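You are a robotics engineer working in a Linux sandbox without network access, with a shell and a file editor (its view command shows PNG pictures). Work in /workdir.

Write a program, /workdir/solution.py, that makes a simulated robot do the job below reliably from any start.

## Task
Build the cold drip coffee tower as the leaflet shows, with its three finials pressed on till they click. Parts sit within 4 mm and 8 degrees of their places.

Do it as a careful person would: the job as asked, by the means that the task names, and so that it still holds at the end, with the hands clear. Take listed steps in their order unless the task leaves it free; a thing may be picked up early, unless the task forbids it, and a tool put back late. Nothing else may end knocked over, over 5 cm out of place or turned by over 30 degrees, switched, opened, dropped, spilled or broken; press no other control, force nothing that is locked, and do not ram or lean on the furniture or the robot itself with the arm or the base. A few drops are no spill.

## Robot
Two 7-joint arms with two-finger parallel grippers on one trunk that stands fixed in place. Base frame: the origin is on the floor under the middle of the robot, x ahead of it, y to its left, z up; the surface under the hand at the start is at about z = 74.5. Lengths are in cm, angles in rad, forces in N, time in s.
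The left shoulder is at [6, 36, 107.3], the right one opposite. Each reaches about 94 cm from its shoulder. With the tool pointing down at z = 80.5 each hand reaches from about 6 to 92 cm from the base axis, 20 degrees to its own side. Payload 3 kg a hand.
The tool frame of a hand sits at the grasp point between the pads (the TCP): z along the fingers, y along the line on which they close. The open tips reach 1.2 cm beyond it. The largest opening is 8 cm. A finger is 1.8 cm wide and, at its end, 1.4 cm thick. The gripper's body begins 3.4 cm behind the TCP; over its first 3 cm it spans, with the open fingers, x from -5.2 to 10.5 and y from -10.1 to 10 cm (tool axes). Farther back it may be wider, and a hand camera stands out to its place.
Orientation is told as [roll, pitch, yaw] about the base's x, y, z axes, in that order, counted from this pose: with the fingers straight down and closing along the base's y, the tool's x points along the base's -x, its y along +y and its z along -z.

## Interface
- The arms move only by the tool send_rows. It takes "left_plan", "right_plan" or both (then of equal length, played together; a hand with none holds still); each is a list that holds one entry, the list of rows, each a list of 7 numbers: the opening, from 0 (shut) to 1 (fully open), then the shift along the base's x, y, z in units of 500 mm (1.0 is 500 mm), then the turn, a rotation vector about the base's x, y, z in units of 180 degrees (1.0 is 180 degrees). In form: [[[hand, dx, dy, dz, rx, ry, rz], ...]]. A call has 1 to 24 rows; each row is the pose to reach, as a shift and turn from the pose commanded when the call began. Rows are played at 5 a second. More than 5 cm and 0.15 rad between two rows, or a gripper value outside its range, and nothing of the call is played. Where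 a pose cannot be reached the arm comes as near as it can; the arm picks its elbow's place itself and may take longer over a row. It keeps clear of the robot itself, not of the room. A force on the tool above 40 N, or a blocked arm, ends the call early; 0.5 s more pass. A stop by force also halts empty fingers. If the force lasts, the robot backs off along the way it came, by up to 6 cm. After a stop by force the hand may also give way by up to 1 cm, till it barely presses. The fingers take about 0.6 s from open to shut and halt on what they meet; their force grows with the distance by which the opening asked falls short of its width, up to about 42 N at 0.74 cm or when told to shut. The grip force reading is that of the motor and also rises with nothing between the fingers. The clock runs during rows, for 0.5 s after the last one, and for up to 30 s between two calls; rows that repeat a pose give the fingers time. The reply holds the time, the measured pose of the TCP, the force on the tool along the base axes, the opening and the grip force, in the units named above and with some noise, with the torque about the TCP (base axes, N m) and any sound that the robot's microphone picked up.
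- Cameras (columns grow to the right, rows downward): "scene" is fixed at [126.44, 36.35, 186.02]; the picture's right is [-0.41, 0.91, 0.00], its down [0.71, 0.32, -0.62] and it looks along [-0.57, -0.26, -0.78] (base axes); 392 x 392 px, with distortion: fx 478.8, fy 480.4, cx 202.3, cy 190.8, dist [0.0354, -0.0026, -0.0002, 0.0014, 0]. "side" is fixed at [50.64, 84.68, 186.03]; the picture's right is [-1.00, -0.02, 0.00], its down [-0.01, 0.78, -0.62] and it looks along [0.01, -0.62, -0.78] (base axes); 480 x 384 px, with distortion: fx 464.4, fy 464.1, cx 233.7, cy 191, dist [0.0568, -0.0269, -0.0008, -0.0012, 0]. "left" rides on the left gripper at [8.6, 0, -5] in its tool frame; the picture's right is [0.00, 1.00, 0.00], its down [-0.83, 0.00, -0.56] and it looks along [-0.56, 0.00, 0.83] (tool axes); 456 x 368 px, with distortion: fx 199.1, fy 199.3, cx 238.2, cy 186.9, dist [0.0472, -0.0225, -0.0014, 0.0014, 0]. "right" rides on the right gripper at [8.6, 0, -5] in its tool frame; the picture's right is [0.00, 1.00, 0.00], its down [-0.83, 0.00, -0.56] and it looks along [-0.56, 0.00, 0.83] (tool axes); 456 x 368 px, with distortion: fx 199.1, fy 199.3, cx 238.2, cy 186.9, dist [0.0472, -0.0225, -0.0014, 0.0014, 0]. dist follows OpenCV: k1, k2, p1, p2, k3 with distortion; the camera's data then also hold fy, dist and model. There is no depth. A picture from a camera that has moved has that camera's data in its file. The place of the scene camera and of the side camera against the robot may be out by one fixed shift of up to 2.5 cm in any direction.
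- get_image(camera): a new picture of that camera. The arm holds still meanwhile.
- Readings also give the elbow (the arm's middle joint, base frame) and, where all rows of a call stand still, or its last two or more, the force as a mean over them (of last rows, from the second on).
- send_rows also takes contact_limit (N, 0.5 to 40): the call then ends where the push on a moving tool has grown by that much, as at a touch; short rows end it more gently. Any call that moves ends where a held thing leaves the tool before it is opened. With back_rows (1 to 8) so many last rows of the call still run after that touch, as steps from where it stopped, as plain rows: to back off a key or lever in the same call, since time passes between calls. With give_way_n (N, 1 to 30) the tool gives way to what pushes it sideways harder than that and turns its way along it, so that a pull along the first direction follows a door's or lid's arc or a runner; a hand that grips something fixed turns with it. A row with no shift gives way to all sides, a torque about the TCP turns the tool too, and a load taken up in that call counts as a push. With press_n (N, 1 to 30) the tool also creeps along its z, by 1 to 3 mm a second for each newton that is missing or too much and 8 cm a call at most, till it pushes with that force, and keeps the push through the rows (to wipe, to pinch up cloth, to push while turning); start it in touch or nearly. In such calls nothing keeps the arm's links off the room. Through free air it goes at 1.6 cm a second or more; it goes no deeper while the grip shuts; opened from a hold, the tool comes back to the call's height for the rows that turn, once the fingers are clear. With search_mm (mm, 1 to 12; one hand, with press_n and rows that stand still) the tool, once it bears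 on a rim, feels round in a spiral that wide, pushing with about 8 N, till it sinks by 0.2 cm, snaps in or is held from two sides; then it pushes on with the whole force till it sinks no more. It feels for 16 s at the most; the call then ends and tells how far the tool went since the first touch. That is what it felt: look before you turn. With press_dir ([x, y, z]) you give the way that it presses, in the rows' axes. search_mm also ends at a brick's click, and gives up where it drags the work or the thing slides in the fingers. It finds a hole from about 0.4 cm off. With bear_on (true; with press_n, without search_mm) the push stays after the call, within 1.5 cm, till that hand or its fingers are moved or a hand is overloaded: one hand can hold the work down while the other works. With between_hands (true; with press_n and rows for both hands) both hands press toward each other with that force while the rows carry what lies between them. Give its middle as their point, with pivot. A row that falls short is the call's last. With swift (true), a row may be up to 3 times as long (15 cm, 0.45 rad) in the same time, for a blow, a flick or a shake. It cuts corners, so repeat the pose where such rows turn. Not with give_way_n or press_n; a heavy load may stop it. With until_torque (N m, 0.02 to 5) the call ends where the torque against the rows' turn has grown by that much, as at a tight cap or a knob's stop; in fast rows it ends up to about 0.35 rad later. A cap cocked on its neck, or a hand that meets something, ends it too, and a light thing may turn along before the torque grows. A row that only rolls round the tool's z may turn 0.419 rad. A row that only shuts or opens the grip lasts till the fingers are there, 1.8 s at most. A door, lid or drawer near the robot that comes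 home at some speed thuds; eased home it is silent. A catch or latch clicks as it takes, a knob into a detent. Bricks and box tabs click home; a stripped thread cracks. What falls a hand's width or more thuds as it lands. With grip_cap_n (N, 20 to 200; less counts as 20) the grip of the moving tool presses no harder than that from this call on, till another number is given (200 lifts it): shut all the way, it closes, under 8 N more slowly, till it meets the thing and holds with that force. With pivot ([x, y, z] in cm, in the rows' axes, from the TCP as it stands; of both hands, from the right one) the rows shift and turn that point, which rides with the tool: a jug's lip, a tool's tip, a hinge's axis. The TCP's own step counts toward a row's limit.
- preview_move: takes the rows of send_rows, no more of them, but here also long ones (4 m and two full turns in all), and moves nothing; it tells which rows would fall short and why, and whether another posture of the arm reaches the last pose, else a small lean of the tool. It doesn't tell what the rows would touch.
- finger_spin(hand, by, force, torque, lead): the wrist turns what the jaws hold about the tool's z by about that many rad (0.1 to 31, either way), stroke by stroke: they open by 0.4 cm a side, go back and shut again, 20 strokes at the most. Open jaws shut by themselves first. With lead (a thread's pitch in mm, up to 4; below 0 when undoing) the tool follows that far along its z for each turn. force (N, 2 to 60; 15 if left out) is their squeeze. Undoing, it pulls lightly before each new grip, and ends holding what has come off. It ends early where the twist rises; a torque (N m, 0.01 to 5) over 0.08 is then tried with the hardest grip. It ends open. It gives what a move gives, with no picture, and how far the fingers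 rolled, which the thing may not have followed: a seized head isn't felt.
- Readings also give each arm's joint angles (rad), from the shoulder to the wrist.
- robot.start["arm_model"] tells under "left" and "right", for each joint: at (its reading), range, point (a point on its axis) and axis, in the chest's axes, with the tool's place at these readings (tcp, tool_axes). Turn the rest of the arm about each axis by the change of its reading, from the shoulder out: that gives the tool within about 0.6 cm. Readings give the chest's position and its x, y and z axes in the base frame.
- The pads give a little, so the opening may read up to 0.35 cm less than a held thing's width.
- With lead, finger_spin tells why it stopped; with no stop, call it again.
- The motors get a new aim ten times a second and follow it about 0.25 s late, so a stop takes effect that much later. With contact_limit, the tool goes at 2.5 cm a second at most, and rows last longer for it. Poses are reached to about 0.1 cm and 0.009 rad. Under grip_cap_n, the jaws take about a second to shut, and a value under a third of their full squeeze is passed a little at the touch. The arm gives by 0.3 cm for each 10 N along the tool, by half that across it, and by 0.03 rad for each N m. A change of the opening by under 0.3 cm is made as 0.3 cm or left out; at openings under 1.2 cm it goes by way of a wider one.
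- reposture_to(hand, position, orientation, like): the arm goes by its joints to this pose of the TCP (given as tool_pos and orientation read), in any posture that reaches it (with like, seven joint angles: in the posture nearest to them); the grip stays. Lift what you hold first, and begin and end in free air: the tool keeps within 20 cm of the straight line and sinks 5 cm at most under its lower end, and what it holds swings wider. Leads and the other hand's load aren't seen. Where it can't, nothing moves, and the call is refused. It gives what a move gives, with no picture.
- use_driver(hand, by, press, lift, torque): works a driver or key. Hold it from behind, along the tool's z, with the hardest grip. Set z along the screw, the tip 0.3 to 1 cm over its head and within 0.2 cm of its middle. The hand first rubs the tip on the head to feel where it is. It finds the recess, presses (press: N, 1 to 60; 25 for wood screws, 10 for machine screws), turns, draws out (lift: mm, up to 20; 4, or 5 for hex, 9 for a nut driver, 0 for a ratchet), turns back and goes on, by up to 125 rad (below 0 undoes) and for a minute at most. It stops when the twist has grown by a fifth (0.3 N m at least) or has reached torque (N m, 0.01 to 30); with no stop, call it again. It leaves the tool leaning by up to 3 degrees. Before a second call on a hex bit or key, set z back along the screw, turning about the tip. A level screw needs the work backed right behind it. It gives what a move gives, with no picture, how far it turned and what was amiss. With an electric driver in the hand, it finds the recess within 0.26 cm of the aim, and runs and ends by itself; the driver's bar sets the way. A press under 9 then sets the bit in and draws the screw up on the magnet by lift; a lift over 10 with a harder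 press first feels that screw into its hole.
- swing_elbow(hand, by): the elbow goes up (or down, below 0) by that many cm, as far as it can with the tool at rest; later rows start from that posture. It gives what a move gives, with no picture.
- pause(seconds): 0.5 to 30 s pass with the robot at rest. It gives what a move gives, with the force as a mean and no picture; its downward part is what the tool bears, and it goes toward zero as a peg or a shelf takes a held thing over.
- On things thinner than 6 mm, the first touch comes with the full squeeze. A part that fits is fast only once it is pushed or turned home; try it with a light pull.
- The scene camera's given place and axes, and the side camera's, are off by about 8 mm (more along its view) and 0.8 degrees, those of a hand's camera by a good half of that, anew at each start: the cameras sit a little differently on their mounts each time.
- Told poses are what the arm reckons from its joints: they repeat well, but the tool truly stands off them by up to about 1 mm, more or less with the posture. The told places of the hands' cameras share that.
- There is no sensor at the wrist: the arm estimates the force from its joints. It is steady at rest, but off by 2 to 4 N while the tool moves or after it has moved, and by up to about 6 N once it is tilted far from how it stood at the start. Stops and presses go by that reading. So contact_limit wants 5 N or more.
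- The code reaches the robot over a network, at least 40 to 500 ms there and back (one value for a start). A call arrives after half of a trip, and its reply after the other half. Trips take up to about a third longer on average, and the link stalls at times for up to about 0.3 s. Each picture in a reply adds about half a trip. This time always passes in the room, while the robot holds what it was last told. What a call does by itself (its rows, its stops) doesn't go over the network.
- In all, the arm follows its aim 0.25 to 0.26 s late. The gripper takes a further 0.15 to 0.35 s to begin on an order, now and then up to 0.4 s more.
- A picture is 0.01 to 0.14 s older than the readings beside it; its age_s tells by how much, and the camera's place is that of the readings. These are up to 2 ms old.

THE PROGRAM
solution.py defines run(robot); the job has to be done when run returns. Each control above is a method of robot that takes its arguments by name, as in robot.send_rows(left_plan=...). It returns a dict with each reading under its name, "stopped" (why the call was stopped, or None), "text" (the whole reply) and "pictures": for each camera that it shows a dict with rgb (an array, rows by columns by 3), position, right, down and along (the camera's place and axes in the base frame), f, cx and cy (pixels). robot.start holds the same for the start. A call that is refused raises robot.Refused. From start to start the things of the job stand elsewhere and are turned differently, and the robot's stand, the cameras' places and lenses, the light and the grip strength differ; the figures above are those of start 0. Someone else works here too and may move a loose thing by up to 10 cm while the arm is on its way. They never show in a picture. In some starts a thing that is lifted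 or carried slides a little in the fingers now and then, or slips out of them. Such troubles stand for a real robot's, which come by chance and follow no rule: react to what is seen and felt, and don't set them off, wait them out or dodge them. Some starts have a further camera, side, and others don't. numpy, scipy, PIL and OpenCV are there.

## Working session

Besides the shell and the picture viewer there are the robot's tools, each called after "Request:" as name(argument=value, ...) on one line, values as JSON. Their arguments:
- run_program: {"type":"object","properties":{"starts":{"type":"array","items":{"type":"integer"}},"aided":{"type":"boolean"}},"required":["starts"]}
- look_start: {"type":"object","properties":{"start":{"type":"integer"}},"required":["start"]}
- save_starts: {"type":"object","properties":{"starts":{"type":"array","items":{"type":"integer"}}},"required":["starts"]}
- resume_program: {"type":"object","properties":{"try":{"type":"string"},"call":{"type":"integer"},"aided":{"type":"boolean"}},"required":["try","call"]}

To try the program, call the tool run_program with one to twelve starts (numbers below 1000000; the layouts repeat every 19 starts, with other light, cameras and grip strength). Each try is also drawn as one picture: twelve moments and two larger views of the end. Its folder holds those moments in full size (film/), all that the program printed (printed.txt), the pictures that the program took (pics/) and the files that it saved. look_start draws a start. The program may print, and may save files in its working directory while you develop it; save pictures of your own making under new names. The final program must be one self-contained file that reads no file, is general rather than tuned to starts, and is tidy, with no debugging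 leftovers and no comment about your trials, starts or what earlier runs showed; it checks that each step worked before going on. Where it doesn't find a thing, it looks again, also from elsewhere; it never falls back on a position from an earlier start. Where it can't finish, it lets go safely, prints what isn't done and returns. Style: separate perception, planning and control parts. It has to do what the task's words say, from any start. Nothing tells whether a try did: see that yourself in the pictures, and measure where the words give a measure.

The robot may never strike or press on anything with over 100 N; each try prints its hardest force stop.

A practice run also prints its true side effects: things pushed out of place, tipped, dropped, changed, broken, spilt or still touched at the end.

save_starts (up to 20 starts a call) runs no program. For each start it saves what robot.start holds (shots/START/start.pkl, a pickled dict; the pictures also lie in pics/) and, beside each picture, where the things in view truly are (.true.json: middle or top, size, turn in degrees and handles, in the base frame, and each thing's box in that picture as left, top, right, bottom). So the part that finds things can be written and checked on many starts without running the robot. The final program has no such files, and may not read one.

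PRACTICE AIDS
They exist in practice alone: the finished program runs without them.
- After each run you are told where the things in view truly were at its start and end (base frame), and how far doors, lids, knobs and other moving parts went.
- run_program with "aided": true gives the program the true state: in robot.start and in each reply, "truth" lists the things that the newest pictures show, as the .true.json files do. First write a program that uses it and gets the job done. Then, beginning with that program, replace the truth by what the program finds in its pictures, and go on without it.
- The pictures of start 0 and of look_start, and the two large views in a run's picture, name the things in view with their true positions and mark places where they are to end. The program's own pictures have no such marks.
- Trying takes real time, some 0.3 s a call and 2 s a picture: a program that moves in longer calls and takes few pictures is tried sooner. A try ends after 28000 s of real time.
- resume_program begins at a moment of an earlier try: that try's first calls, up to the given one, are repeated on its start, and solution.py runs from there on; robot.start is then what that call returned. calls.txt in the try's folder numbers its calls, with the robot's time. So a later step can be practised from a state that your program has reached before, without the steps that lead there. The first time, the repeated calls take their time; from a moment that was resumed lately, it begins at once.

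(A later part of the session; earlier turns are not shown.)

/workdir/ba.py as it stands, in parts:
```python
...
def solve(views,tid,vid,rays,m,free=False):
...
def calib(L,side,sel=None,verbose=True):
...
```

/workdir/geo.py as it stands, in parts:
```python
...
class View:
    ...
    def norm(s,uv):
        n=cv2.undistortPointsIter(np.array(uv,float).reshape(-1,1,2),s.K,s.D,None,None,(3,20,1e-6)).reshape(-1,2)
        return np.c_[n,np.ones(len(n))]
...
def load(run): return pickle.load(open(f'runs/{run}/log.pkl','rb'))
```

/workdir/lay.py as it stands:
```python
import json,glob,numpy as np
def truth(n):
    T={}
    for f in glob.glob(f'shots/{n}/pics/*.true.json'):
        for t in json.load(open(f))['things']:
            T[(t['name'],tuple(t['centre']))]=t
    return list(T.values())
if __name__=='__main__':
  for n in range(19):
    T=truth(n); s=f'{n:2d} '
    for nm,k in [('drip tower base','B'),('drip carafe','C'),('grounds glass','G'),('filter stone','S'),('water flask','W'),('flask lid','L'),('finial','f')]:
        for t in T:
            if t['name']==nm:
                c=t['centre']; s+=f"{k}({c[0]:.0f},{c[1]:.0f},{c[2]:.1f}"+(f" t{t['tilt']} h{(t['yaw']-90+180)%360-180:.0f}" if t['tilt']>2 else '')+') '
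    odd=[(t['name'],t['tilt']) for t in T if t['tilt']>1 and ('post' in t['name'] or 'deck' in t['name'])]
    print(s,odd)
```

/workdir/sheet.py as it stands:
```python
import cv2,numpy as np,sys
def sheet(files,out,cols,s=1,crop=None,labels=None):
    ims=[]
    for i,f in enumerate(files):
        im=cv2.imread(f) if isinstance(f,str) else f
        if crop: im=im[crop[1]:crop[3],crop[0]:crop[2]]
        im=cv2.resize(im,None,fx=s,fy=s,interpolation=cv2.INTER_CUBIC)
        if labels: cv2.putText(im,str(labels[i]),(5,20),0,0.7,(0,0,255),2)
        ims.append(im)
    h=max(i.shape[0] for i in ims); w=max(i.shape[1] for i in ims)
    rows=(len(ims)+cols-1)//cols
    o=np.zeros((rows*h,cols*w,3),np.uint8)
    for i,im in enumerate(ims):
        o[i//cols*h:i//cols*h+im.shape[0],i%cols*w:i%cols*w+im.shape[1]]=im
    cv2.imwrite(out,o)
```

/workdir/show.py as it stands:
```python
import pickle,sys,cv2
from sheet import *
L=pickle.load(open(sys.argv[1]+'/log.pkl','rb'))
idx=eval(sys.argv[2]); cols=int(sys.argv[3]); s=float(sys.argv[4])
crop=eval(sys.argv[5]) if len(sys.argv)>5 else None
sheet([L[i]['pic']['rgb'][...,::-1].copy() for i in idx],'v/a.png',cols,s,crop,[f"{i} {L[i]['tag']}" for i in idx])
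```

```bash
mkdir -p /workdir/src && cd /workdir && cat > src/a_head.py <<'E'
"""Builds the cold drip coffee tower with two arms and the cameras on their hands.

Lengths are in cm, angles in rad, forces in N. A pose is a 4 x 4 matrix in the
robot's base frame. The z axis of a part is its axis of revolution and its origin
is the end that is lowest in the finished tower.

The file has five sections: geometry, the kit, perception, planning and control.
"""
import itertools
from dataclasses import dataclass, field

import cv2
import numpy as np
from scipy import ndimage
from scipy.spatial.transform import Rotation

# ======================================================================================
# Geometry
# ======================================================================================

EX, EY, UP = np.eye(3)
TOOL_DOWN = np.diag([-1.0, 1.0, -1.0])


def unit(v):
    v = np.asarray(v, float)
    return v / np.maximum(np.linalg.norm(v, axis=-1, keepdims=True), 1e-12)


def turn(rotvec):
    return Rotation.from_rotvec(rotvec).as_matrix()


def rotvec(axes):
    return Rotation.from_matrix(axes).as_rotvec()


def make_pose(position=(0, 0, 0), axes=np.eye(3)):
    position, axes = np.asarray(position, float), np.asarray(axes, float)
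    pose = np.zeros(np.broadcast_shapes(position.shape[:-1], axes.shape[:-2]) + (4, 4))
    pose[..., :3, :3], pose[..., :3, 3], pose[..., 3, 3] = axes, position, 1
    return pose


def inverse(pose):
    back = np.swapaxes(pose[..., :3, :3], -1, -2)
    return make_pose(-(back @ pose[..., :3, 3:])[..., 0], back)


def shifted(pose, shift):
    return make_pose(pose[..., :3, 3] + shift, pose[..., :3, :3])


def to_world(pose, points):
    return points @ np.swapaxes(pose[..., :3, :3], -1, -2) + pose[..., None, :3, 3]


def to_local(pose, points):
    return (points - pose[:3, 3]) @ pose[:3, :3]


def heading(angle):
    return np.stack([np.cos(angle), np.sin(angle), np.zeros_like(angle, float)], -1)


def swing(start, end):
    """The shortest rotation that takes one direction into another."""
    cross = np.cross(start, end)
    sine = np.linalg.norm(cross, axis=-1, keepdims=True)
    cosine = np.sum(start * end, -1, keepdims=True)
    return turn(np.where(sine > 1e-9, unit(cross), EX) * np.arctan2(sine, cosine))


def angle_between(a, b):
    return np.arccos(np.clip(np.sum(a * b, -1), -1, 1))


def tool_axes(yaw, pitch=0.0):
    """The fingers point down, pitched so that the camera looks more steeply, then yawed."""
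    return turn(UP * yaw) @ turn(EY * pitch) @ TOOL_DOWN


def lattice(*ranges):
    return np.stack(np.meshgrid(*ranges, indexing="ij"), -1)


E
cat > src/c_cam.py <<'E'
# ======================================================================================
# Perception
# ======================================================================================

# ---- Cameras -------------------------------------------------------------------------

CAMERA_IN_TOOL = make_pose([8.6, 0, -5], np.array([[0, 1, 0], [-0.8272, 0, -0.562], [-0.562, 0, 0.8272]]).T)
PAD_SPOTS = np.array([[0.2, -4.41, 0.09], [0.2, 4.41, 0.09]])  # middles of the open black pads
FINGER_ROW = 238  # above this row of a picture the hand never shows


def sample(image, pixels, interpolation=cv2.INTER_LINEAR):
    """The image's values at an array of pixels of any shape."""
    flat = pixels.reshape(-1, 2).astype(np.float32)
    padded = np.concatenate([flat, np.zeros((-len(flat) % 512 + 512, 2), np.float32)])
    values = cv2.remap(image, padded.reshape(-1, 512, 2), None, interpolation, borderMode=cv2.BORDER_REPLICATE)
    return values.reshape(len(padded), -1)[:len(flat)].reshape(pixels.shape[:-1] + image.shape[2:])


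class View:
    """A picture from a hand camera, with the poses of the camera and the tool."""

    def __init__(self, picture, mount=np.eye(4)):
        self.rgb = picture["rgb"]
        self.size = np.array(self.rgb.shape[1::-1])
        self.focal = np.array([picture["f"], picture.get("fy", picture["f"])], float)
        self.centre = np.array([picture["cx"], picture["cy"]], float)
        self.dist = np.array(picture.get("dist", np.zeros(5)), float)
        left, _, right = np.linalg.svd(np.array([picture["right"], picture["down"], picture["along"]], float).T)
        self.told = make_pose(picture["position"], left @ right)
        self.tool = self.told @ inverse(CAMERA_IN_TOOL)
        self.set_mount(mount)

    def set_mount(self, mount):
        self.pose = self.told @ mount
        self.eye = self.pose[:3, 3]

    def project(self, points):
        local = (points - self.eye.astype(points.dtype)) @ self.pose[:3, :3].astype(points.dtype)
        depth = np.maximum(local[..., 2], 1e-3)
        x, y = np.clip(local[..., 0] / depth, -9, 9), np.clip(local[..., 1] / depth, -9, 9)
        k1, k2, p1, p2, k3 = self.dist.tolist()
        r2 = np.minimum(x * x + y * y, 2.6)
        gain = 1 + r2 * (k1 + r2 * (k2 + r2 * k3))
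        u = x * gain + 2 * p1 * x * y + p2 * (r2 + 2 * x * x)
        v = y * gain + p1 * (r2 + 2 * y * y) + 2 * p2 * x * y
        return (np.stack([u, v], -1) * self.focal + self.centre).astype(points.dtype)

    def rays(self, pixels):
        matrix = np.array([[self.focal[0], 0, self.centre[0]], [0, self.focal[1], self.centre[1]], [0, 0, 1]])
        flat = cv2.undistortPoints(np.asarray(pixels, float).reshape(-1, 1, 2), matrix, self.dist)[:, 0]
        return unit(np.c_[flat, np.ones(len(flat))] @ self.pose[:3, :3].T)

    def inside(self, pixels, border=3, last_row=None):
        u, v = pixels[..., 0], pixels[..., 1]
        return (u > border) & (u < self.size[0] - 1 - border) & (v > border) & (v < (last_row or self.size[1] - 1 - border))


def find_pads(views):
    """Where the two black finger pads lie in the pictures of an open hand."""
    top = FINGER_ROW - 23
    brightness = np.median([view.rgb[top:top + 115] for view in views], 0).max(2)
    spots = []
    for guess in views[0].project(to_world(views[0].tool, PAD_SPOTS)):
        first = int(guess[0]) - 70
        window = brightness[:, first:first + 140]
        dark, light = np.percentile(window, [3, 50])
        share = np.clip(((dark + light) / 2 - window) / (0.3 * (light - dark)) + 0.5, 0, 1)
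        labels, _ = ndimage.label(share > 0.5)
        largest = labels == 1 + np.argmax(np.bincount(labels.ravel())[1:])
        row, column = ndimage.center_of_mass(share * ndimage.binary_dilation(largest))
        spots.append([first + column, top + row])
    return np.array(spots)


def table_texture(view, grid, blur):
    """The table's pattern as this view shows it on a grid, and how far to trust each cell."""
    pixels = view.project(grid)
    grey = sample(np.log(view.rgb.mean(2, dtype=np.float32) + 12), pixels, cv2.INTER_CUBIC)
    band = cv2.GaussianBlur(grey, (0, 0), blur) - cv2.GaussianBlur(grey, (0, 0), 2.5 * blur)
    band /= np.sqrt(cv2.blur(band * band, (int(12 * blur) | 1,) * 2) + 1e-4)
    steep = -unit(grid - view.eye)[..., 2] > 0.55
    return band, (view.inside(pixels, 5, FINGER_ROW - 6) & steep).astype(np.float32)


def table_equations(views, middle, height, step, blur):
    """Normal equations for the mount (6) and the table's height that make the views agree."""
    span = np.arange(-40, 40, step)
    grid = lattice(middle[0] + span, middle[1] + span, [height])[:, :, 0].astype(np.float32)
    bands, seen = map(np.array, zip(*[table_texture(view, grid, blur) for view in views]))
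    window = (int(12 * blur) | 1,) * 2
    trust = seen.copy()
    for _ in range(2):
        total = (bands * trust).sum(0)
        for i, band in enumerate(bands):
            others = total - band * trust[i]
            match = cv2.blur(band * others, window) / np.sqrt(cv2.blur(others * others, window) + 0.05)
            trust[i] = seen[i] * np.clip((match - 0.45) / 0.35, 0.001, 1)
    weight = trust.sum(0) + 1e-6
    mosaic = (bands * trust).sum(0) / weight
    slope = np.stack(np.gradient(mosaic, step), -1)
    cells = (weight > 1.5) & (np.linalg.norm(slope, axis=-1) > 0.4 / (blur * step))
    slope, trust = slope[cells], trust[:, cells]
    error = bands[:, cells] - mosaic[cells]
    trust = trust / (1 + (error / 0.7) ** 2)
    rows = []
    for view in views:
        ray = grid[cells] - view.eye
        pull = np.c_[slope, -(slope * ray[:, :2]).sum(1) / ray[:, 2]]
        rows.append(np.c_[-pull @ view.pose[:3, :3], -np.cross(ray, pull) @ view.pose[:3, :3], pull[:, 2]])
    rows = np.array(rows)
    rows -= (rows * trust[..., None]).sum(0) / (trust.sum(0) + 1e-6)[:, None]
    rows, error, trust = rows.reshape(-1, 7), error.ravel(), trust.ravel() * 0.05 / blur ** 2
    return (rows * trust[:, None]).T @ rows, (rows * trust[:, None]).T @ error


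def pad_equations(view, pads):
    """Normal equations for the mount that put the finger pads where the pictures show them."""
    spots = to_world(view.tool, PAD_SPOTS)
    now = view.project(spots)
    rows = np.zeros((4, 7))
    for k, nudge in enumerate(np.eye(6) * 1e-4):
        moved = view.pose @ inverse(make_pose(nudge[:3], turn(nudge[3:]))) @ inverse(view.pose)
        rows[:, k] = (view.project(to_world(moved, spots)) - now).ravel() / 1e-4
    return PADW * rows.T @ rows, PADW * rows.T @ (now - pads).ravel()

PADW=4.0

def calibrate(views, table_z):
    """How a hand camera truly sits on its mount, and the table's height; corrects the views."""
    pads, mount = find_pads(views), np.eye(4)
    middle = np.mean([view.eye for view in views], 0)
    damping = np.diag([1, 1, 1, 3e3, 3e3, 3e3, 1.0])
    for step, blur in [(None, None)] + [(0.4, 1.6)] * 3 + [(0.3, 1.2)] * 3 + [(0.2, 1.0)] * 3:
        matrix, vector = pad_equations(views[0], pads)
        if step:
            more = table_equations(views, middle, table_z, step, blur)
            matrix, vector = matrix + more[0], vector + more[1]
        change = -np.linalg.solve(matrix + damping * (1 if step else [1, 1, 1, 1e4, 1e4, 1e4, 1]), vector)
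        mount, table_z = mount @ make_pose(change[:3], turn(change[3:6])), table_z + change[6]
        for view in views:
            view.set_mount(mount)
        if DBG: print(step,mount[:3,3],np.degrees(rotvec(mount[:3,:3])),table_z)
    return mount, table_z

DBG=False
E
cat > mk.py <<'E'
import glob
open('/workdir/main.py','w').write(''.join(open(f).read() for f in sorted(glob.glob('/workdir/src/*.py'))))
E
python mk.py; cat > t5.py <<'E'
import main as m,pickle,numpy as np,time
np.set_printoptions(precision=3,suppress=True,linewidth=170)
L=pickle.load(open('runs/009_start9/log.pkl','rb'))
m.DBG=True
for side in('left','right'):
    V=[m.View(l['pic']) for l in L if l['side']==side and l['tag']=='survey']
    t=time.time();m.calibrate(V,74.5);print(time.time()-t)
import ba
for side in('left','right'):
    for l in L:l['tag']='cal'
    ba.calib(L,side)
E
python t5.py
```

```text
None [-0.05   0.118 -0.26 ] [-0.  0.  0.] 74.5
0.4 [-0.046  0.128 -0.271] [0.042 0.007 0.1  ] 74.61945431066657
0.4 [-0.046  0.124 -0.271] [0.021 0.01  0.111] 74.67472567256299
0.4 [-0.046  0.121 -0.27 ] [0.007 0.012 0.113] 74.7003562975367
0.3 [-0.033  0.133 -0.272] [ 0.07  -0.004  0.116] 74.58368208849366
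0.3 [-0.031  0.135 -0.272] [ 0.08  -0.008  0.117] 74.570646129725
0.3 [-0.031  0.135 -0.272] [ 0.082 -0.008  0.117] 74.56933358591034
0.2 [ 0.002  0.15  -0.253] [ 0.112 -0.042  0.125] 74.54470462110712
0.2 [ 0.005  0.151 -0.252] [ 0.113 -0.045  0.125] 74.54421620708618
0.2 [ 0.005  0.151 -0.252] [ 0.113 -0.046  0.124] 74.54423360429693
1.8791332244873047
None [-0.036  0.189 -0.344] [-0.    -0.    -0.001] 74.5
0.4 [-0.059  0.183 -0.352] [-0.087  0.009 -0.308] 74.52556522498031
0.4 [-0.062  0.18  -0.351] [-0.103  0.004 -0.358] 74.52128191348496
0.4 [-0.062  0.181 -0.351] [-0.102  0.003 -0.365] 74.51441205106032
0.3 [-0.055  0.191 -0.344] [-0.076 -0.002 -0.388] 74.47565503642383
0.3 [-0.054  0.192 -0.344] [-0.072 -0.003 -0.39 ] 74.47013138318695
0.3 [-0.054  0.192 -0.344] [-0.072 -0.004 -0.39 ] 74.46920717425733
0.2 [-0.027  0.215 -0.326] [-0.036 -0.033 -0.386] 74.45953396344194
0.2 [-0.021  0.222 -0.32 ] [-0.021 -0.04  -0.388] 74.45298376514211
0.2 [-0.019  0.225 -0.318] [-0.016 -0.042 -0.389] 74.45040911201362
1.9817023277282715
left 2236 [-0.02   0.097 -0.264] [0.041 0.016 0.183] med 0.154 inl 0.78 table 74.511 base 76.728 1.1s
right 2516 [-0.073  0.2   -0.213] [ 0.021  0.002 -0.483] med 0.187 inl 0.77 table 74.431 base 76.672 1.1s
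```

```bash
cd /workdir && cat > t5.py <<'E'
import main as m,pickle,numpy as np,time,ba
np.set_printoptions(precision=2,suppress=True,linewidth=170)
P=[]
for n in (1,2,3,5,6,8,9,10,14,15,16,18):
  L=pickle.load(open(f'runs/009_start{n}/log.pkl','rb'))
  for side in('left','right'):
    V=[m.View(l['pic']) for l in L if l['side']==side]
    M,z=m.calibrate(V[:9],74.5)
    M2,z2=m.calibrate(V,74.5) if 0 else (M,z)
    b=ba.calib([dict(l,tag='cal') for l in L],side,verbose=False)
    X=b[3][:,2];b=b[0]
    uv=m.find_pads(V[:9]);V[0].set_mount(m.make_pose(b[:3],m.turn(b[3:])))
    r=V[0].rays(uv)@V[0].tool[:3,:3];c=m.to_local(V[0].tool,V[0].eye)
    q=c+r*((0.2-c[0])/r[:,:1]);P.append(q[:,1:].ravel())
    print(n,side[0],M[:3,3],np.degrees(m.rotvec(M[:3,:3])),round(z,2),'BA-ph',b[:3]-M[:3,3],np.degrees(b[3:]-m.rotvec(M[:3,:3])),np.median(X[abs(X-74.5)<.4]).round(2),'pads',P[-1])
print(np.mean(P,0),np.std(P,0))
E
python t5.py
```

```text
1 l [ 0.29  0.24 -0.43] [-0.22  0.02  0.12] 74.54 BA-ph [-0.06 -0.01  0.06] [-0.05  0.1  -0.05] 74.5 pads [-4.45  0.15  4.39  0.12]
1 r [-0.48 -0.3  -0.27] [ 0.22  0.2  -0.05] 74.4 BA-ph [-0.04 -0.01 -0.01] [-0.06  0.04  0.06] 74.45 pads [-4.44  0.1   4.42  0.08]
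2 l [0.01 0.32 0.41] [-0.36  0.42  0.09] 74.46 BA-ph [-0.01 -0.06  0.03] [-0.18  0.06 -0.11] 74.64 pads [-4.4   0.15  4.45  0.13]
2 r [0.25 0.09 0.51] [-0.43  0.24  0.08] 74.42 BA-ph [0.05 0.01 0.01] [-0.02 -0.06  0.04] 74.52 pads [-4.34  0.06  4.46  0.08]
3 l [-0.13 -0.16 -1.17] [0.74 0.28 0.2 ] 74.43 BA-ph [ 0.01 -0.06 -0.04] [-0.17 -0.    0.09] 74.52 pads [-4.41  0.1   4.46  0.09]
3 r [-0.28  0.19  0.31] [ 0.5   0.53 -0.46] 74.35 BA-ph [0.04 0.01 0.03] [-0.08 -0.07  0.27] 74.46 pads [-4.37  0.08  4.41  0.08]
5 l [ 0.49 -0.11 -1.13] [-0.52 -0.18  0.39] 74.59 BA-ph [-0.01 -0.07  0.09] [-0.06 -0.02  0.03] 74.53 pads [-4.41  0.2   4.43  0.17]
5 r [0.49 0.22 0.49] [ 0.01 -0.52 -0.02] 74.47 BA-ph [ 0.02 -0.05  0.04] [-0.07 -0.04  0.04] 74.51 pads [-4.4   0.15  4.45  0.15]
6 l [ 0.13  0.3  -0.79] [ 0.17 -0.07 -0.34] 74.54 BA-ph [ 0.02 -0.05  0.06] [-0.01 -0.02  0.03] 74.48 pads [-4.36  0.16  4.45  0.16]
6 r [ 0.16 -0.06  0.47] [-0.28 -0.31 -0.17] 74.48 BA-ph [ 0.03 -0.06  0.1 ] [-0.03 -0.04  0.03] 74.39 pads [-4.36  0.19  4.45  0.19]
8 l [ 0.18 -0.08 -0.44] [ 0.13  0.1  -0.22] 74.57 BA-ph [-0.04 -0.05  0.04] [-0.05  0.05  0.05] 74.54 pads [-4.41  0.16  4.4   0.14]
8 r [-0.42  0.15  0.62] [-0.31  0.42  0.25] 74.5 BA-ph [-0.01  0.   -0.01] [-0.04  0.01  0.01] 74.56 pads [-4.41  0.08  4.41  0.06]
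9 l [ 0.01  0.15 -0.25] [ 0.11 -0.05  0.12] 74.54 BA-ph [-0.03 -0.05 -0.01] [-0.07  0.06  0.06] 74.51 pads [-4.4   0.13  4.44  0.12]
9 r [-0.02  0.22 -0.32] [-0.02 -0.04 -0.39] 74.45 BA-ph [-0.05 -0.02  0.1 ] [ 0.04  0.04 -0.09] 74.43 pads [-4.37  0.15  4.37  0.17]
10 l [-0.05 -0.44 -0.9 ] [-0.   -0.11  0.24] 74.5 BA-ph [-0.03 -0.02  0.  ] [-0.04  0.03  0.05] 74.46 pads [-4.41  0.11  4.42  0.11]
10 r [ 0.36  0.23 -0.57] [ 0.    0.2  -0.36] 74.37 BA-ph [ 0.02 -0.02  0.03] [-0.06 -0.03  0.12] 74.44 pads [-4.4   0.12  4.44  0.12]
14 l [-0.01  0.55 -0.67] [0.03 0.15 0.33] 74.49 BA-ph [0.   0.05 0.05] [ 0.04 -0.03  0.02] 74.48 pads [-4.36  0.06  4.38  0.06]
14 r [-0.3   0.32  0.27] [-0.17  0.04 -0.15] 74.45 BA-ph [ 0.   -0.02  0.03] [-0.01 -0.03  0.03] 74.41 pads [-4.4   0.13  4.42  0.12]
15 l [-0.19 -0.42  0.21] [ 0.11 -0.13  0.1 ] 74.58 BA-ph [-0.03 -0.03  0.04] [-0.05  0.05 -0.01] 74.57 pads [-4.43  0.14  4.4   0.12]
15 r [ 0.28 -0.06 -0.41] [0.14 0.33 0.1 ] 74.43 BA-ph [-0.02  0.    0.04] [0.02 0.01 0.06] 74.44 pads [-4.39  0.12  4.4   0.11]
16 l [ 0.12  0.09 -0.3 ] [-0.49 -0.09 -0.12] 74.49 BA-ph [-0.04  0.01 -0.03] [-0.04  0.05  0.  ] 74.59 pads [-4.41  0.07  4.39  0.04]
16 r [ 0.16 -0.05 -1.11] [ 0.1  -0.18  0.36] 74.48 BA-ph [-0.07  0.01  0.04] [ 0.04  0.09 -0.03] 74.46 pads [-4.42  0.12  4.36  0.09]
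18 l [0.2  0.19 0.33] [ 0.08 -0.44  0.25] 74.58 BA-ph [-0.01 -0.03  0.01] [-0.04  0.03  0.05] 74.56 pads [-4.4   0.13  4.41  0.1 ]
18 r [ 0.25 -0.06 -0.58] [-0.02 -0.1  -0.04] 74.43 BA-ph [ 0.06 -0.04  0.23] [ 0.07 -0.09  0.  ] 74.27 pads [-4.3   0.24  4.44  0.27]
[-4.39  0.13  4.42  0.12] [0.03 0.04 0.03 0.05]
```

```bash
cd /workdir && sed -i 's/\[\[0.2, -4.41, 0.09\], \[0.2, 4.41, 0.09\]\]/[[0.2, -4.41, 0.11], [0.2, 4.41, 0.11]]/' src/c_cam.py && python mk.py && cat > dev.py <<'E'
import main as m,pickle,numpy as np,os,cv2
from lay import truth
np.set_printoptions(precision=2,suppress=True,linewidth=170)
STARTS=(1,2,3,5,6,8,9,10,14,15,16,18)
def survey(n,tags=('survey',)):
    L=pickle.load(open(f'/workdir/runs/009_start{n}/log.pkl','rb')); out={}
    f=f'/workdir/cache/m{n}.pkl'; os.makedirs('/workdir/cache',exist_ok=True)
    if not os.path.exists(f):
        pickle.dump({s:m.calibrate([m.View(l['pic']) for l in L if l['side']==s and l['tag']=='survey'],74.5) for s in('left','right')},open(f,'wb'))
    M=pickle.load(open(f,'rb'))
    return {s:[m.View(l['pic'],M[s][0]) for l in L if l['side']==s and l['tag'] in tags] for s in M}
E
cat > t6.py <<'E'
from dev import *
for n in (1,3,8,16):
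    S=survey(n,('survey','cal'))
    for s,V in S.items():
        g=m.lattice(np.arange(30,90,1.),np.arange(-60,60,1.),[74.5])[:,:,0]
        o=[]
        for v in V:
            uv=v.project(g);ok=v.inside(uv,3,238);c=m.sample(v.rgb,uv)[ok].astype(float)
            c=c[(c[:,0]>1.3*c[:,1])]
            o.append([*np.median(c,0),v.rgb[355:365,228:248].mean(),*v.rgb.mean((0,1))])
        o=np.array(o)
        print(n,s[0],'tableR',o[:,0].astype(int),'R/G',(o[:,0]/o[:,1]).mean().round(2),(o[:,0]/o[:,1]).std().round(3),'G/B',(o[:,1]/o[:,2]).mean().round(2),(o[:,1]/o[:,2]).std().round(3),'\n     hand',o[:,3].astype(int),'mean',o[:,4:].mean(1).astype(int))
E
python t6.py
```

```text
1 l tableR [157 175 166 159 176 159 182 168 159 163 149 157 191 161] R/G 1.47 0.032 G/B 1.57 0.043 
     hand [128 134 132 133 142 156 151 137 148 131 126 123 137 110] mean [130 132 133 132 121 128 124 127 141 128 120 120 130 127]
1 r tableR [154 158 165 160 149 148 181 147 156 151 165 144 154 136] R/G 1.43 0.026 G/B 1.53 0.049 
     hand [181 221  43  68  68 166 118 136 111  88 109  96 165 165] mean [125 122 125 128 112 123 118 105 131 120 130 111 112 118]
3 l tableR [134 132 134 135 159 127 139 133 132 144 142 135 148 128] R/G 1.48 0.033 G/B 1.48 0.063 
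     hand [106 101 123 120 122 126 122  92 118 110 126  93 106  90] mean [114 106 114 119 108 109  99 106 125 120 118 110 102 108]
3 r tableR [164 181 163 179 161 161 194 161 173 155 150 144 143 154] R/G 1.45 0.026 G/B 1.49 0.041 
     hand [171 242  44  76  92 185 138 128 110 115 181 123 136 197] mean [133 143 123 141 123 129 131 107 143 123 123 115 108 127]
8 l tableR [190 176 187 187 189 190 185 169 165 201 164 178 160 148] R/G 1.49 0.027 G/B 1.58 0.061 
     hand [192 210  66  72 170 144 135 157 151  67 133 112 138 183] mean [151 139 144 150 132 143 128 137 148 143 124 126 104 119]
8 r tableR [175 166 178 186 192 175 171 148 170 162 158 154 154 157] R/G 1.43 0.021 G/B 1.49 0.07 
     hand [160 192  67  57 199 197 202 135 136 103  97  98 192 220] mean [143 146 145 155 144 151 144 128 158 125 135 128 124 141]
16 l tableR [127 116 127 134 143 127 135 129 145 125 120 141 137 139] R/G 1.51 0.042 G/B 1.49 0.048 
     hand [114 158  44  54 119 132 126 144 104  48  80  94 124 135] mean [106  95 110 114 103 100  99  98 122 101  92 104  94 114]
16 r tableR [150 147 152 156 156 156 176 151 153 144 142 146 147 132] R/G 1.46 0.02 G/B 1.48 0.047 
     hand [118 111 112 112  95 145 104 123 156 134 123 100 112  98] mean [119 116 111 122 109 116 115 102 123 110 111 115 110 112]
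```

```bash
cd /workdir && python - <<'E'
import pickle,sys,cv2,numpy as np
from sheet import *
L=pickle.load(open('runs/005_start0/log.pkl','rb'))
print([(i,l['tag'][:10]) for i,l in enumerate(L) if l['tag']!='cal'])
L=pickle.load(open('runs/007_start4/log.pkl','rb'))
print([(i,l['tag']) for i,l in enumerate(L)])
E
python show.py runs/009_start8 "[9,10,11,13,23,24,25,27]" 4 1.05 "(0,0,456,368)"
```

```text
[(10, 'fing'), (11, 'fing'), (12, 'fing'), (13, 'fing'), (14, 'carafe'), (15, 'carafe'), (16, 'stone'), (17, 'stone'), (18, 'stone'), (19, 'deck'), (20, 'deck'), (21, 'deck'), (22, 'posts'), (23, 'posts'), (24, 'glass'), (25, 'glass'), (26, 'glass'), (37, 'fing'), (38, 'fing'), (39, 'fing'), (40, 'fing'), (41, 'finial'), (42, 'finial'), (43, 'lid'), (44, 'lid'), (45, 'deck'), (46, 'deck'), (47, 'posts'), (48, 'posts'), (49, 'flask'), (50, 'flask'), (51, 'flask')]
[(0, 'drip carafe pre'), (1, 'drip carafe held'), (2, 'drip carafe over'), (3, 'drip carafe in'), (4, 'x'), (5, 'short tower post pre'), (6, 'short tower post held'), (7, 'short tower post over'), (8, 'short tower post in'), (9, 'x'), (10, 'short tower post pre'), (11, 'short tower post held'), (12, 'short tower post over'), (13, 'short tower post in'), (14, 'x'), (15, 'short tower post pre'), (16, 'short tower post held'), (17, 'short tower post over'), (18, 'short tower post in'), (19, 'x'), (20, 'tower deck pre'), (21, 'tower deck held'), (22, 'tower deck over'), (23, 'tower deck in'), (24, 'x'), (25, 'grounds glass pre'), (26, 'grounds glass held'), (27, 'grounds glass over'), (28, 'grounds glass in'), (29, 'x'), (30, 'filter stone pre'), (31, 'filter stone held'), (32, 'filter stone over'), (33, 'filter stone in'), (34, 'x'), (35, 'long tower post pre'), (36, 'long tower post held'), (37, 'long tower post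 over'), (38, 'long tower post in'), (39, 'x'), (40, 'long tower post pre'), (41, 'long tower post held'), (42, 'long tower post over'), (43, 'long tower post in'), (44, 'x'), (45, 'long tower post pre'), (46, 'long tower post held'), (47, 'long tower post over'), (48, 'long tower post in'), (49, 'x'), (50, 'tower deck pre'), (51, 'tower deck held'), (52, 'tower deck over'), (53, 'tower deck in'), (54, 'x'), (55, 'finial pre'), (56, 'finial held'), (57, 'finial over'), (58, 'finial in'), (59, 'pressed'), (60, 'x'), (61, 'finial pre'), (62, 'finial held'), (63, 'finial over'), (64, 'finial in'), (65, 'x'), (66, 'x'), (67, 'water flask pre'), (68, 'water flask held'), (69, 'water flask over'), (70, 'water flask in'), (71, 'x'), (72, 'flask lid pre'), (73, 'flask lid held'), (74, 'flask lid over'), (75, 'flask lid in'), (76, 'x'), (77, 'tower'), (78, 'tower'), (79, 'tower'), (80, 'hand'), (81, 'hand'), (82, 'hand'), (83, 'hand')]
```

View /workdir/v/a.png

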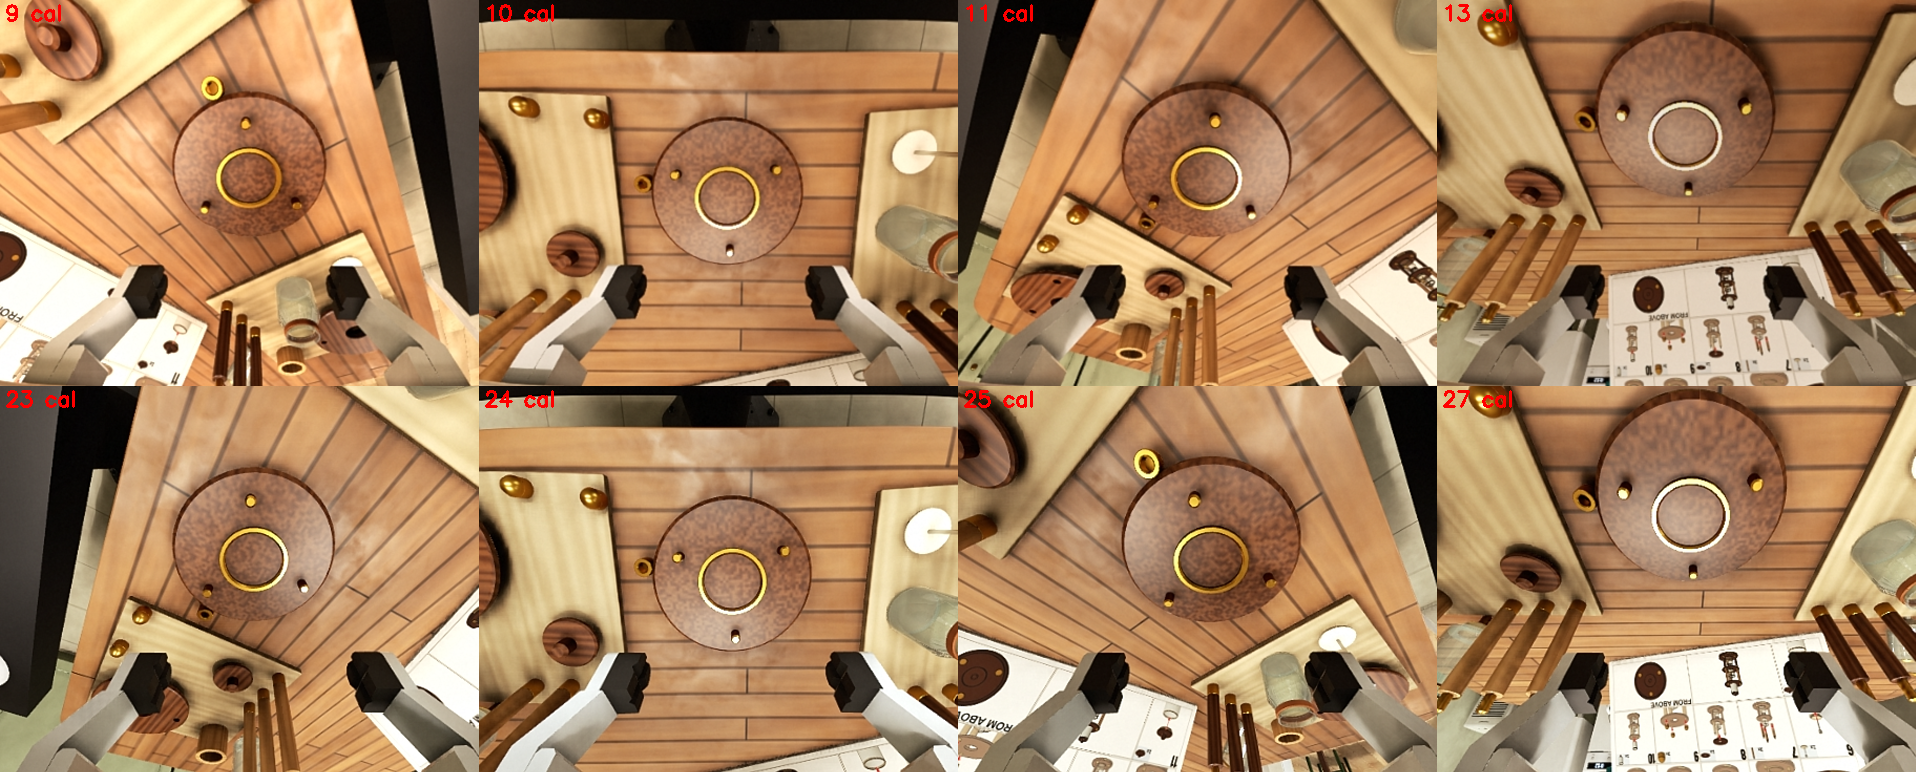

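```bash
cd /workdir && cat > src/b_kit.py <<'E'
# ======================================================================================
# The kit
# ======================================================================================

TABLE, MAT, BOARD, STONEWARE, DARK, LIGHT, BRASS, GLASS, WHITE, SHADE = range(10)
PIN_CIRCLE = 6.2
PIN_PLACES = PIN_CIRCLE * heading(np.radians([0.0, 120.0, 240.0]))


class Solid:
    """A solid of revolution from its outline: rows of radius, height and the colour up to the next row."""

    STEP, MARGIN = 0.05, 4.0

    def __init__(self, outline, offset=(0, 0, 0)):
        self.corners = np.array(outline, float)[:, :2]
        self.colours = np.array(outline)[:, 2].astype(int)
        self.offset = np.array(offset, float)
        self.sides = np.roll(self.corners, -1, 0) - self.corners
        self.normals = unit(self.sides[:, ::-1] * [1, -1])
        self.real = (self.corners[:, 0] > 0) | (self.sides[:, 0] > 0)
        self.low = np.array([0, self.corners[:, 1].min() - self.MARGIN])
        self.high = self.corners.max(0) + self.MARGIN
        grid = lattice(*[np.arange(a, b + self.STEP, self.STEP) for a, b in zip(self.low, self.high)])
        distance, inside = np.full(grid.shape[:2], np.inf), np.zeros(grid.shape[:2], bool)
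        for start, side in zip(self.corners[self.real], self.sides[self.real]):
            along = np.clip((grid - start) @ side / (side @ side), 0, 1)
            distance = np.minimum(distance, np.linalg.norm(grid - start - along[..., None] * side, axis=-1))
            if side[1]:
                share = (grid[..., 1] + 1e-4 - start[1]) / side[1]
                inside ^= (share >= 0) & (share < 1) & (grid[..., 0] < start[0] + share * side[0])
        self.field = np.where(inside, -distance, distance).astype(np.float32)

    def distance(self, points):
        """Signed distance to the surface; no more than a lower bound beyond the margin."""
        local = points - self.offset.astype(points.dtype)
        row = np.hypot(local[..., 0], local[..., 1]) / self.STEP + 0.5
        column = (local[..., 2] - self.low[1]) / self.STEP + 0.5
        rows, columns = self.field.shape
        return self.field[np.minimum(row, rows - 1).astype(int), np.clip(column, 0, columns - 1).astype(int)]

    def surface(self, spacing):
        """Points spread over the surface, with their normals and colours."""
        points, normals, colours = [], [], []
        for k in np.flatnonzero(self.real):
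            count = max(1, round(np.linalg.norm(self.sides[k]) / spacing))
            for j in range(count):
                radius, height = self.corners[k] + self.sides[k] * (j + 0.5) / count
                around = max(3, round(2 * np.pi * radius / spacing))
                out = heading((np.arange(around) + 0.5 * j) * 2 * np.pi / around)
                points.append(self.offset + radius * out + height * UP)
                normals.append(self.normals[k, 0] * out + self.normals[k, 1] * UP)
                colours.append(np.full(around, self.colours[k]))
        return np.concatenate(points), np.concatenate(normals), np.concatenate(colours)


@dataclass(eq=False)
class Kind:
    """What all parts of one sort have in common."""
    name: str
    solids: list
    rings: tuple = ()  # further circles that show as edges: radius, height, x, y
    grips: tuple = ()  # where the jaws may close across the axis: height and width
    keyed: bool = False  # whether its turn about its own axis matters

    def __post_init__(self):
        self.radius = self.solids[0].corners[:, 0].max()
        self.height = max(solid.corners[:, 1].max() for solid in self.solids)
        self.middle = UP * self.height / 2
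        self.reach = float(np.hypot(self.radius, self.height / 2))
        spacing = np.clip(self.radius / 4, 0.45, 1.3)
        self.skin, self.normals, self.colours = map(np.concatenate, zip(*[s.surface(spacing) for s in self.solids]))

    def distance(self, points):
        return np.min([solid.distance(points) for solid in self.solids], 0)


def post_kind(name, body, length, colour):
    outline = [(0, 0, BRASS), (1, 0, BRASS), (1, 1.3, colour), (1, body, colour), (0.45, body, BRASS),
               (0.45, length, BRASS), (0, length, BRASS)]
    return Kind(name, [Solid(outline)], grips=((body - 0.6, 2.0), (body - 1.6, 2.0)))


def holder_kind(height):
    return Kind("holder", [Solid([(1.9, 0, LIGHT), (2.7, 0, LIGHT), (2.7, height, LIGHT), (1.9, height, SHADE)])])


BASE = Kind("base", [
    Solid([(0, 0, SHADE), (8.8, 0, STONEWARE), (8.8, 1.85, STONEWARE), (8.45, 2.2, STONEWARE), (0, 2.2, STONEWARE)]),
    Solid([(3.22, 2.2, BRASS), (3.67, 2.2, BRASS), (3.67, 2.7, BRASS), (3.22, 2.7, BRASS)]),
    *[Solid([(0, 2.2, BRASS), (0.45, 2.2, BRASS), (0.45, 3.7, BRASS), (0, 3.7, BRASS)], at) for at in PIN_PLACES],
], keyed=True)
DECK = Kind("deck", [Solid([(2, 0, BOARD), (7.7, 0, BOARD), (7.7, 0.8, BOARD), (2, 0.8, BOARD)])],
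            rings=tuple((0.51, 0.8, x, y) for x, y, _ in PIN_PLACES), keyed=True)
SHORT_POST = post_kind("short post", 10.5, 12.7, DARK)
LONG_POST = post_kind("long post", 12.2, 13.9, LIGHT)
CARAFE = Kind("carafe", [Solid([
    (0, 0, GLASS), (3.0, 0, GLASS), (3.0, 4.8, GLASS), (2.3, 6.0, GLASS), (2.3, 6.2, BOARD), (2.45, 6.2, BOARD),
    (2.45, 6.8, BOARD), (2.3, 6.8, GLASS), (2.35, 7.6, GLASS), (0, 7.6, GLASS)])], grips=((4.0, 6.0), (4.6, 6.0)))
GROUNDS_GLASS = Kind("grounds glass", [Solid([
    (0, 0, WHITE), (0.35, 0, WHITE), (0.35, 0.7, WHITE), (1.7, 1.4, GLASS), (1.8, 2.6, GLASS), (2.75, 2.6, GLASS),
    (2.75, 8.4, BRASS), (2.8, 8.8, GLASS), (0, 8.8, GLASS)])], grips=((7.3, 5.55), (6.2, 5.55)))
FLASK = Kind("flask", [Solid([
    (0, 0, BRASS), (0.55, 0, BRASS), (0.55, 2.2, BRASS), (1.7, 3.0, GLASS), (1.8, 4.0, GLASS), (2.95, 4.0, GLASS),
    (2.95, 11.4, BRASS), (3.0, 11.8, GLASS), (0, 11.8, GLASS)])], grips=((10.3, 5.95), (9.0, 5.95)))
STONE = Kind("filter stone", [Solid([
    (0, 0, WHITE), (2.35, 0, WHITE), (2.35, 0.4, WHITE), (0.15, 0.4, GLASS), (0.15, 6.0, GLASS), (0.65, 6.0, GLASS),
    (0.65, 7.2, GLASS), (0, 7.2, GLASS)])], grips=((7.2, 1.3), (6.7, 1.3)))
LID = Kind("lid", [Solid([
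    (0, 0, BOARD), (2.6, 0, BOARD), (2.6, 0.8, BOARD), (3.1, 0.8, BOARD), (3.1, 1.3, BOARD), (0.85, 1.3, BOARD),
    (0.85, 3.0, BOARD), (0, 3.0, BOARD)])], grips=((2.7, 1.7),))
FINIAL = Kind("finial", [Solid([
    (0, 0, SHADE), (0.5, 0, BRASS), (1, 0, BRASS), (1, 1.2, BRASS), (0.9, 1.58, BRASS), (0.68, 1.87, BRASS),
    (0.36, 2.05, BRASS), (0, 2.1, BRASS)])], grips=((1.4, 2.0), (1.0, 2.0)))
HOLDERS = holder_kind(3.0), holder_kind(4.0)


@dataclass(eq=False)
class Part:
    kind: Kind
    pose: np.ndarray
    score: float = 0.0  # how well the pictures bore this pose out, 0 to 1

    @property
    def axis(self):
        return self.pose[:3, 2]

    @property
    def centre(self):
        return self.pose[:3, 3] + self.axis * self.kind.height / 2

    @property
    def reach(self):
        return self.kind.reach

    def distance(self, points):
        return self.kind.distance(to_local(self.pose.astype(points.dtype), points))


E
cat > src/d_fit.py <<'E'
# ---- Fitting a part to the edges in pictures -----------------------------------------

SIGHT_STEPS = np.r_[0.15, 0.3, 0.5, 0.75, np.arange(1.0, 8, 0.5), np.arange(8.0, 30, 0.8)].astype(np.float32)


def hidden(points, eye, things):
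    """Which of the points lie behind one of the things, seen from the eye."""
    lengths = np.linalg.norm(eye - points, axis=1)
    towards = (eye - points) / lengths[:, None]
    covered = np.zeros(len(points), bool)
    for thing in things:
        along = np.clip(((thing.centre - points) * towards).sum(1), 0, lengths)
        near = ~covered & (np.linalg.norm(points + along[:, None] * towards - thing.centre, axis=1) < thing.reach)
        if near.any():
            steps = SIGHT_STEPS[(SIGHT_STEPS > along[near].min() - thing.reach) & (SIGHT_STEPS < along[near].max() + thing.reach)]
            steps = np.minimum(steps, lengths[near, None] - 2)
            probes = (points[near, None] + steps[..., None] * towards[near, None]).astype(np.float32)
            covered[near] = (thing.distance(probes) < -0.06).any(1)
    return covered


def circle(radius, centre, spacing):
    count = int(np.clip(2 * np.pi * radius / spacing, 10, 64))
    out = heading(np.arange(count) * 2 * np.pi / count)
    return centre + radius * out, np.cross(UP, out), out


def contour(kind, eye, spacing):
    """Where the part has edges when seen from the eye, in its own frame: points and tangents."""
    points, tangents = [], []
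    for solid in kind.solids:
        rel = eye - solid.offset
        off_axis, bearing = max(np.hypot(*rel[:2]), 1e-6), np.arctan2(rel[1], rel[0])
        for k, (radius, height) in enumerate(solid.corners):
            normal, before = solid.normals[k], solid.normals[k - 1]
            bend = before[0] * normal[1] - before[1] * normal[0]
            if radius > 0 and (bend > 0.1 or solid.colours[k] != solid.colours[k - 1]):
                at, along, out = circle(radius, solid.offset + height * UP, spacing)
                facing = [((n[0] * out + n[1] * UP) * (eye - at)).sum(1) > 0 for n in (normal, before)]
                crisp = bend > 0.65 or solid.colours[k] != solid.colours[k - 1]
                shows = facing[0] | facing[1] if crisp else facing[0] ^ facing[1]
                points.append(at[shows]), tangents.append(along[shows])
            length = np.linalg.norm(solid.sides[k])
            if solid.real[k] and normal[0] > 0.3 and length > 0.3:
                count = max(1, round(length / spacing))
                radii, heights = (solid.corners[k] + np.outer(np.arange(count) + 0.5, solid.sides[k]) / count).T
                cosine = (radii - normal[1] * (rel[2] - heights) / normal[0]) / off_axis
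                exists = np.abs(cosine) < 0.95
                for sign in (-1, 1):
                    out = heading(bearing + sign * np.arccos(cosine[exists]))
                    points.append(solid.offset + radii[exists, None] * out + heights[exists, None] * UP)
                    tangents.append((solid.sides[k, 0] * out + solid.sides[k, 1] * UP) / length)
    for radius, height, x, y in kind.rings:
        at, along, _ = circle(radius, np.array([x, y, height]), spacing / 2)
        points.append(at), tangents.append(along)
    return np.concatenate(points), np.concatenate(tangents)


def visible_contour(kind, pose, view, things, spacing=None):
    """The stretch of the contour that this view shows: points and tangents in the part's frame."""
    eye = to_local(pose, view.eye)
    points, tangents = contour(kind, eye, spacing or max(0.25, 4.5 * np.linalg.norm(eye - kind.middle) / view.focal[0]))
    world = to_world(pose, points)
    shows = view.inside(view.project(world), 5)
    shows[shows] = ~hidden(world[shows], view.eye, [Part(kind, pose), *things, *view.screens])
    return points[shows], tangents[shows]


def edge_image(view):
    """The picture in channels in which a step's size tells how plain an edge is."""
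    if view.edges is None:
        red, green, blue = np.moveaxis(np.sqrt(view.rgb.astype(np.float32) + 8), -1, 0)
        view.edges = np.dstack([(red + green + blue) / 3, 1.5 * (red - green), green - blue])
    return view.edges


def find_edges(view, points, tangents, span):
    """Searches across the contour. Gives its pixels and normals, and the three best edges for each point."""
    pixels = view.project(points)
    along = unit(view.project(points + 0.01 * tangents) - pixels)
    across = along[:, ::-1] * [1, -1]
    offsets = np.arange(-span - 1.25, span + 1.3, 0.5)
    strips = pixels[:, None, None] + offsets[:, None, None] * across[:, None, None] + np.array([[-1.0], [0], [1]]) * along[:, None, None]
    values = sample(edge_image(view), strips, cv2.INTER_CUBIC).mean(2)
    step = np.linalg.norm(values[:, 3:] - values[:, :-3], axis=-1)
    before, middle, after = step[:, :-2], step[:, 1:-1], step[:, 2:]
    peaks = np.where((middle > before) & (middle >= after), middle, 0)
    where = offsets[1:-4] + 0.75 + 0.25 * (before - after) / np.minimum(before - 2 * middle + after, -1e-6)
    best = np.argsort(-peaks, axis=1)[:, :3]
    strength = np.take_along_axis(peaks, best, 1) ** 2
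    return pixels, across, np.take_along_axis(where, best, 1) * (strength > 0), strength / (strength + 0.6 ** 2)


def pixel_slopes(view, points, across):
    """How far a point's image moves along the normal for each cm that it moves along x, y, z."""
    moved = view.project(points[:, None] + 0.01 * np.eye(3)) - view.project(points)[:, None]
    return (moved * across[:, None]).sum(-1) / 0.01


def fit_pose(kind, start, views, things, stiffness, blurs=(3.0, 2.0, 1.2, 0.8, 0.6), carriers=None):
    """Moves a part till its contours lie on the edges in the views.

    The stiffness ties it to its start: 6 x 6, for a shift of its middle and a turn about that.
    With carriers, one pose for each view, the part's pose is relative to these.
    Gives the pose and the share of the contour that lies on edges.
    """
    pose, carriers = start, carriers or [np.eye(4)] * len(views)
    for stage, blur in enumerate(blurs):
        if stage in (0, 2):
            contours = [visible_contour(kind, c @ pose, view, things) for view, c in zip(views, carriers)]
        centre = to_world(pose, kind.middle[None])[0]
        found = []
        for view, carrier, (points, tangents) in zip(views, carriers, contours):
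            if len(points):
                placed = carrier @ pose
                world = to_world(placed, points)
                _, across, offsets, strengths = find_edges(view, world, tangents @ placed[:3, :3].T, np.ceil(2.5 * blur))
                slopes = pixel_slopes(view, world, across) @ carrier[:3, :3]
                found.append((np.c_[slopes, np.cross(to_world(pose, points) - centre, slopes)], offsets, strengths))
        if not found:
            return start, 0.0
        rows, offsets, strengths = map(np.concatenate, zip(*found))
        drift = np.r_[centre - to_world(start, kind.middle[None])[0], rotvec(pose[:3, :3] @ start[:3, :3].T)]
        change = np.zeros(6)
        for _ in range(4):
            likeness = strengths * np.exp(-0.5 * ((offsets - (rows @ change)[:, None]) / blur) ** 2)
            weights = likeness / (likeness.sum(1, keepdims=True) + 0.15) / max(blur, 0.8) ** 2
            change = np.linalg.solve((rows.T * weights.sum(1)) @ rows + stiffness,
                                     rows.T @ (weights * offsets).sum(1) - stiffness @ drift)
        axes = turn(change[3:]) @ pose[:3, :3]
        pose = make_pose(centre + change[:3] - axes @ kind.middle, axes)
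    return pose, float(likeness.max(1).mean())


def spring(shift, lean, spin=1.0):
    """A stiffness from how far the pose may be off along, and about, the three axes."""
    return np.diag(1 / np.r_[np.broadcast_to(shift, 3), np.broadcast_to(lean, 2), spin] ** 2)


E
python - <<'E'
s=open('/workdir/src/c_cam.py').read()
s=s.replace("        self.set_mount(mount)\n\n    def set_mount","        self.screens = []  # what rode with the hand and hides things\n        self.edges = self.colours = None\n        self.set_mount(mount)\n\n    def set_mount")
open('/workdir/src/c_cam.py','w').write(s)
E
python mk.py; cat >> dev.py <<'E'
KINDS={'drip tower base':m.BASE,'drip carafe':m.CARAFE,'short tower post':m.SHORT_POST,'long tower post':m.LONG_POST,'tower deck':m.DECK,'grounds glass':m.GROUNDS_GLASS,'filter stone':m.STONE,'water flask':m.FLASK,'flask lid':m.LID,'finial':m.FINIAL}
def tpart(t):
    k=KINDS[t['name']];y=np.radians(t['yaw']);tl=np.radians(t['tilt'])
    R=m.turn(m.UP*y)@m.turn(m.EX*tl)@m.turn(m.UP*np.pi/2)
    return m.Part(k,m.make_pose(np.array(t['centre'])-R@k.middle,R))
def tparts(T): return [tpart(t) for t in (T['things'] if isinstance(T,dict) else T) if t['name'] in KINDS]
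def crop(view,parts,things=(),size=220,focus=None,pad=1.25):
    p=focus or parts[0]; c=view.project(p.centre[None])[0]; r=max(14,p.reach*pad*view.focal[0]/((p.centre-view.eye)@view.pose[:3,2]))
    s=size/(2*r); A=np.array([[s,0,size/2-s*c[0]],[0,s,size/2-s*c[1]]])
    im=cv2.warpAffine(np.ascontiguousarray(view.rgb[...,::-1]),A,(size,size),flags=cv2.INTER_CUBIC)
    for q in parts:
        pts,_=m.visible_contour(q.kind,q.pose,view,[t for t in things if t is not q],spacing=max(0.15,q.reach/22))
        for u in view.project(m.to_world(q.pose,pts)) if len(pts) else []:
            u=A@[*u,1]; cv2.circle(im,(int(u[0]*16),int(u[1]*16)),10,(255,0,255) if q is p else (255,255,0),-1,cv2.LINE_AA,4)
    return im
def facing(V,p,n):
    o=[v for v in V if v.inside(v.project(p.centre[None]),25,225)[0]]
    return sorted(o,key=lambda v:np.linalg.norm(v.eye-p.centre))[:n]
from sheet import sheet
E
cat > t7.py <<'E'
from dev import *
import time
ims=[]
for n in (0,13):
  L=pickle.load(open(f'runs/005_start{n}/log.pkl','rb'));M=pickle.load(open('mounts.pkl','rb'))
  for side in('left','right'):
    b=M[f'005_start{n}',side];mt=m.make_pose(b[:3],m.turn(b[3:]))
    for tag,k in dict(carafe=m.CARAFE,stone=m.STONE,glass=m.GROUNDS_GLASS,flask=m.FLASK,lid=m.LID,finial=m.FINIAL).items():
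        ls=[l for l in L if l['side']==side and l['tag']==tag]
        if not ls: continue
        V=[m.View(l['pic'],mt) for l in ls]; P=tparts(ls[-1]['truth'])
        p=min([q for q in P if q.kind is k],key=lambda q:np.linalg.norm(V[0].project(q.centre[None])-V[0].centre)); t=time.time();c0=p.centre;a0=p.axis
        p.pose,s=m.fit_pose(k,p.pose,V,[q for q in P if q is not p],m.spring(0.2,0.05))
        print(n,tag,p.centre-c0,np.degrees(m.angle_between(a0,p.axis)).round(1),round(s,2),round(time.time()-t,2))
        ims+=[crop(v,[p],P,380,pad=1.15) for v in V[:2 if n==0 else 1]]
sheet(ims,'v/a.png',5)
E
python t7.py
```

```text
0 carafe [-0.03 -0.01 -0.02] 0.8 0.38 0.04
0 stone [ 0.13 -0.27 -0.11] 4.1 0.14 0.04
0 glass [-0.12  0.06  0.05] 0.6 0.44 0.05
0 flask [-0.06  0.05  0.03] 0.5 0.53 0.05
0 lid [-0.04  0.03 -0.22] 1.6 0.78 0.03
0 finial [ 0.02  0.04 -0.1 ] 4.3 0.87 0.02
13 carafe [ 0.27 -0.14 -0.11] 1.0 0.49 0.03
13 stone [ 0.07 -0.04  0.02] 1.0 0.58 0.04
13 glass [ 0.13 -0.17 -0.08] 3.9 0.2 0.04
13 flask [-0.04 -0.05 -0.2 ] 1.5 0.43 0.04
13 lid [ 0.06 -0.03 -0.07] 5.2 0.51 0.03
13 finial [ 0.01  0.04 -0.25] 4.8 0.73 0.02
```

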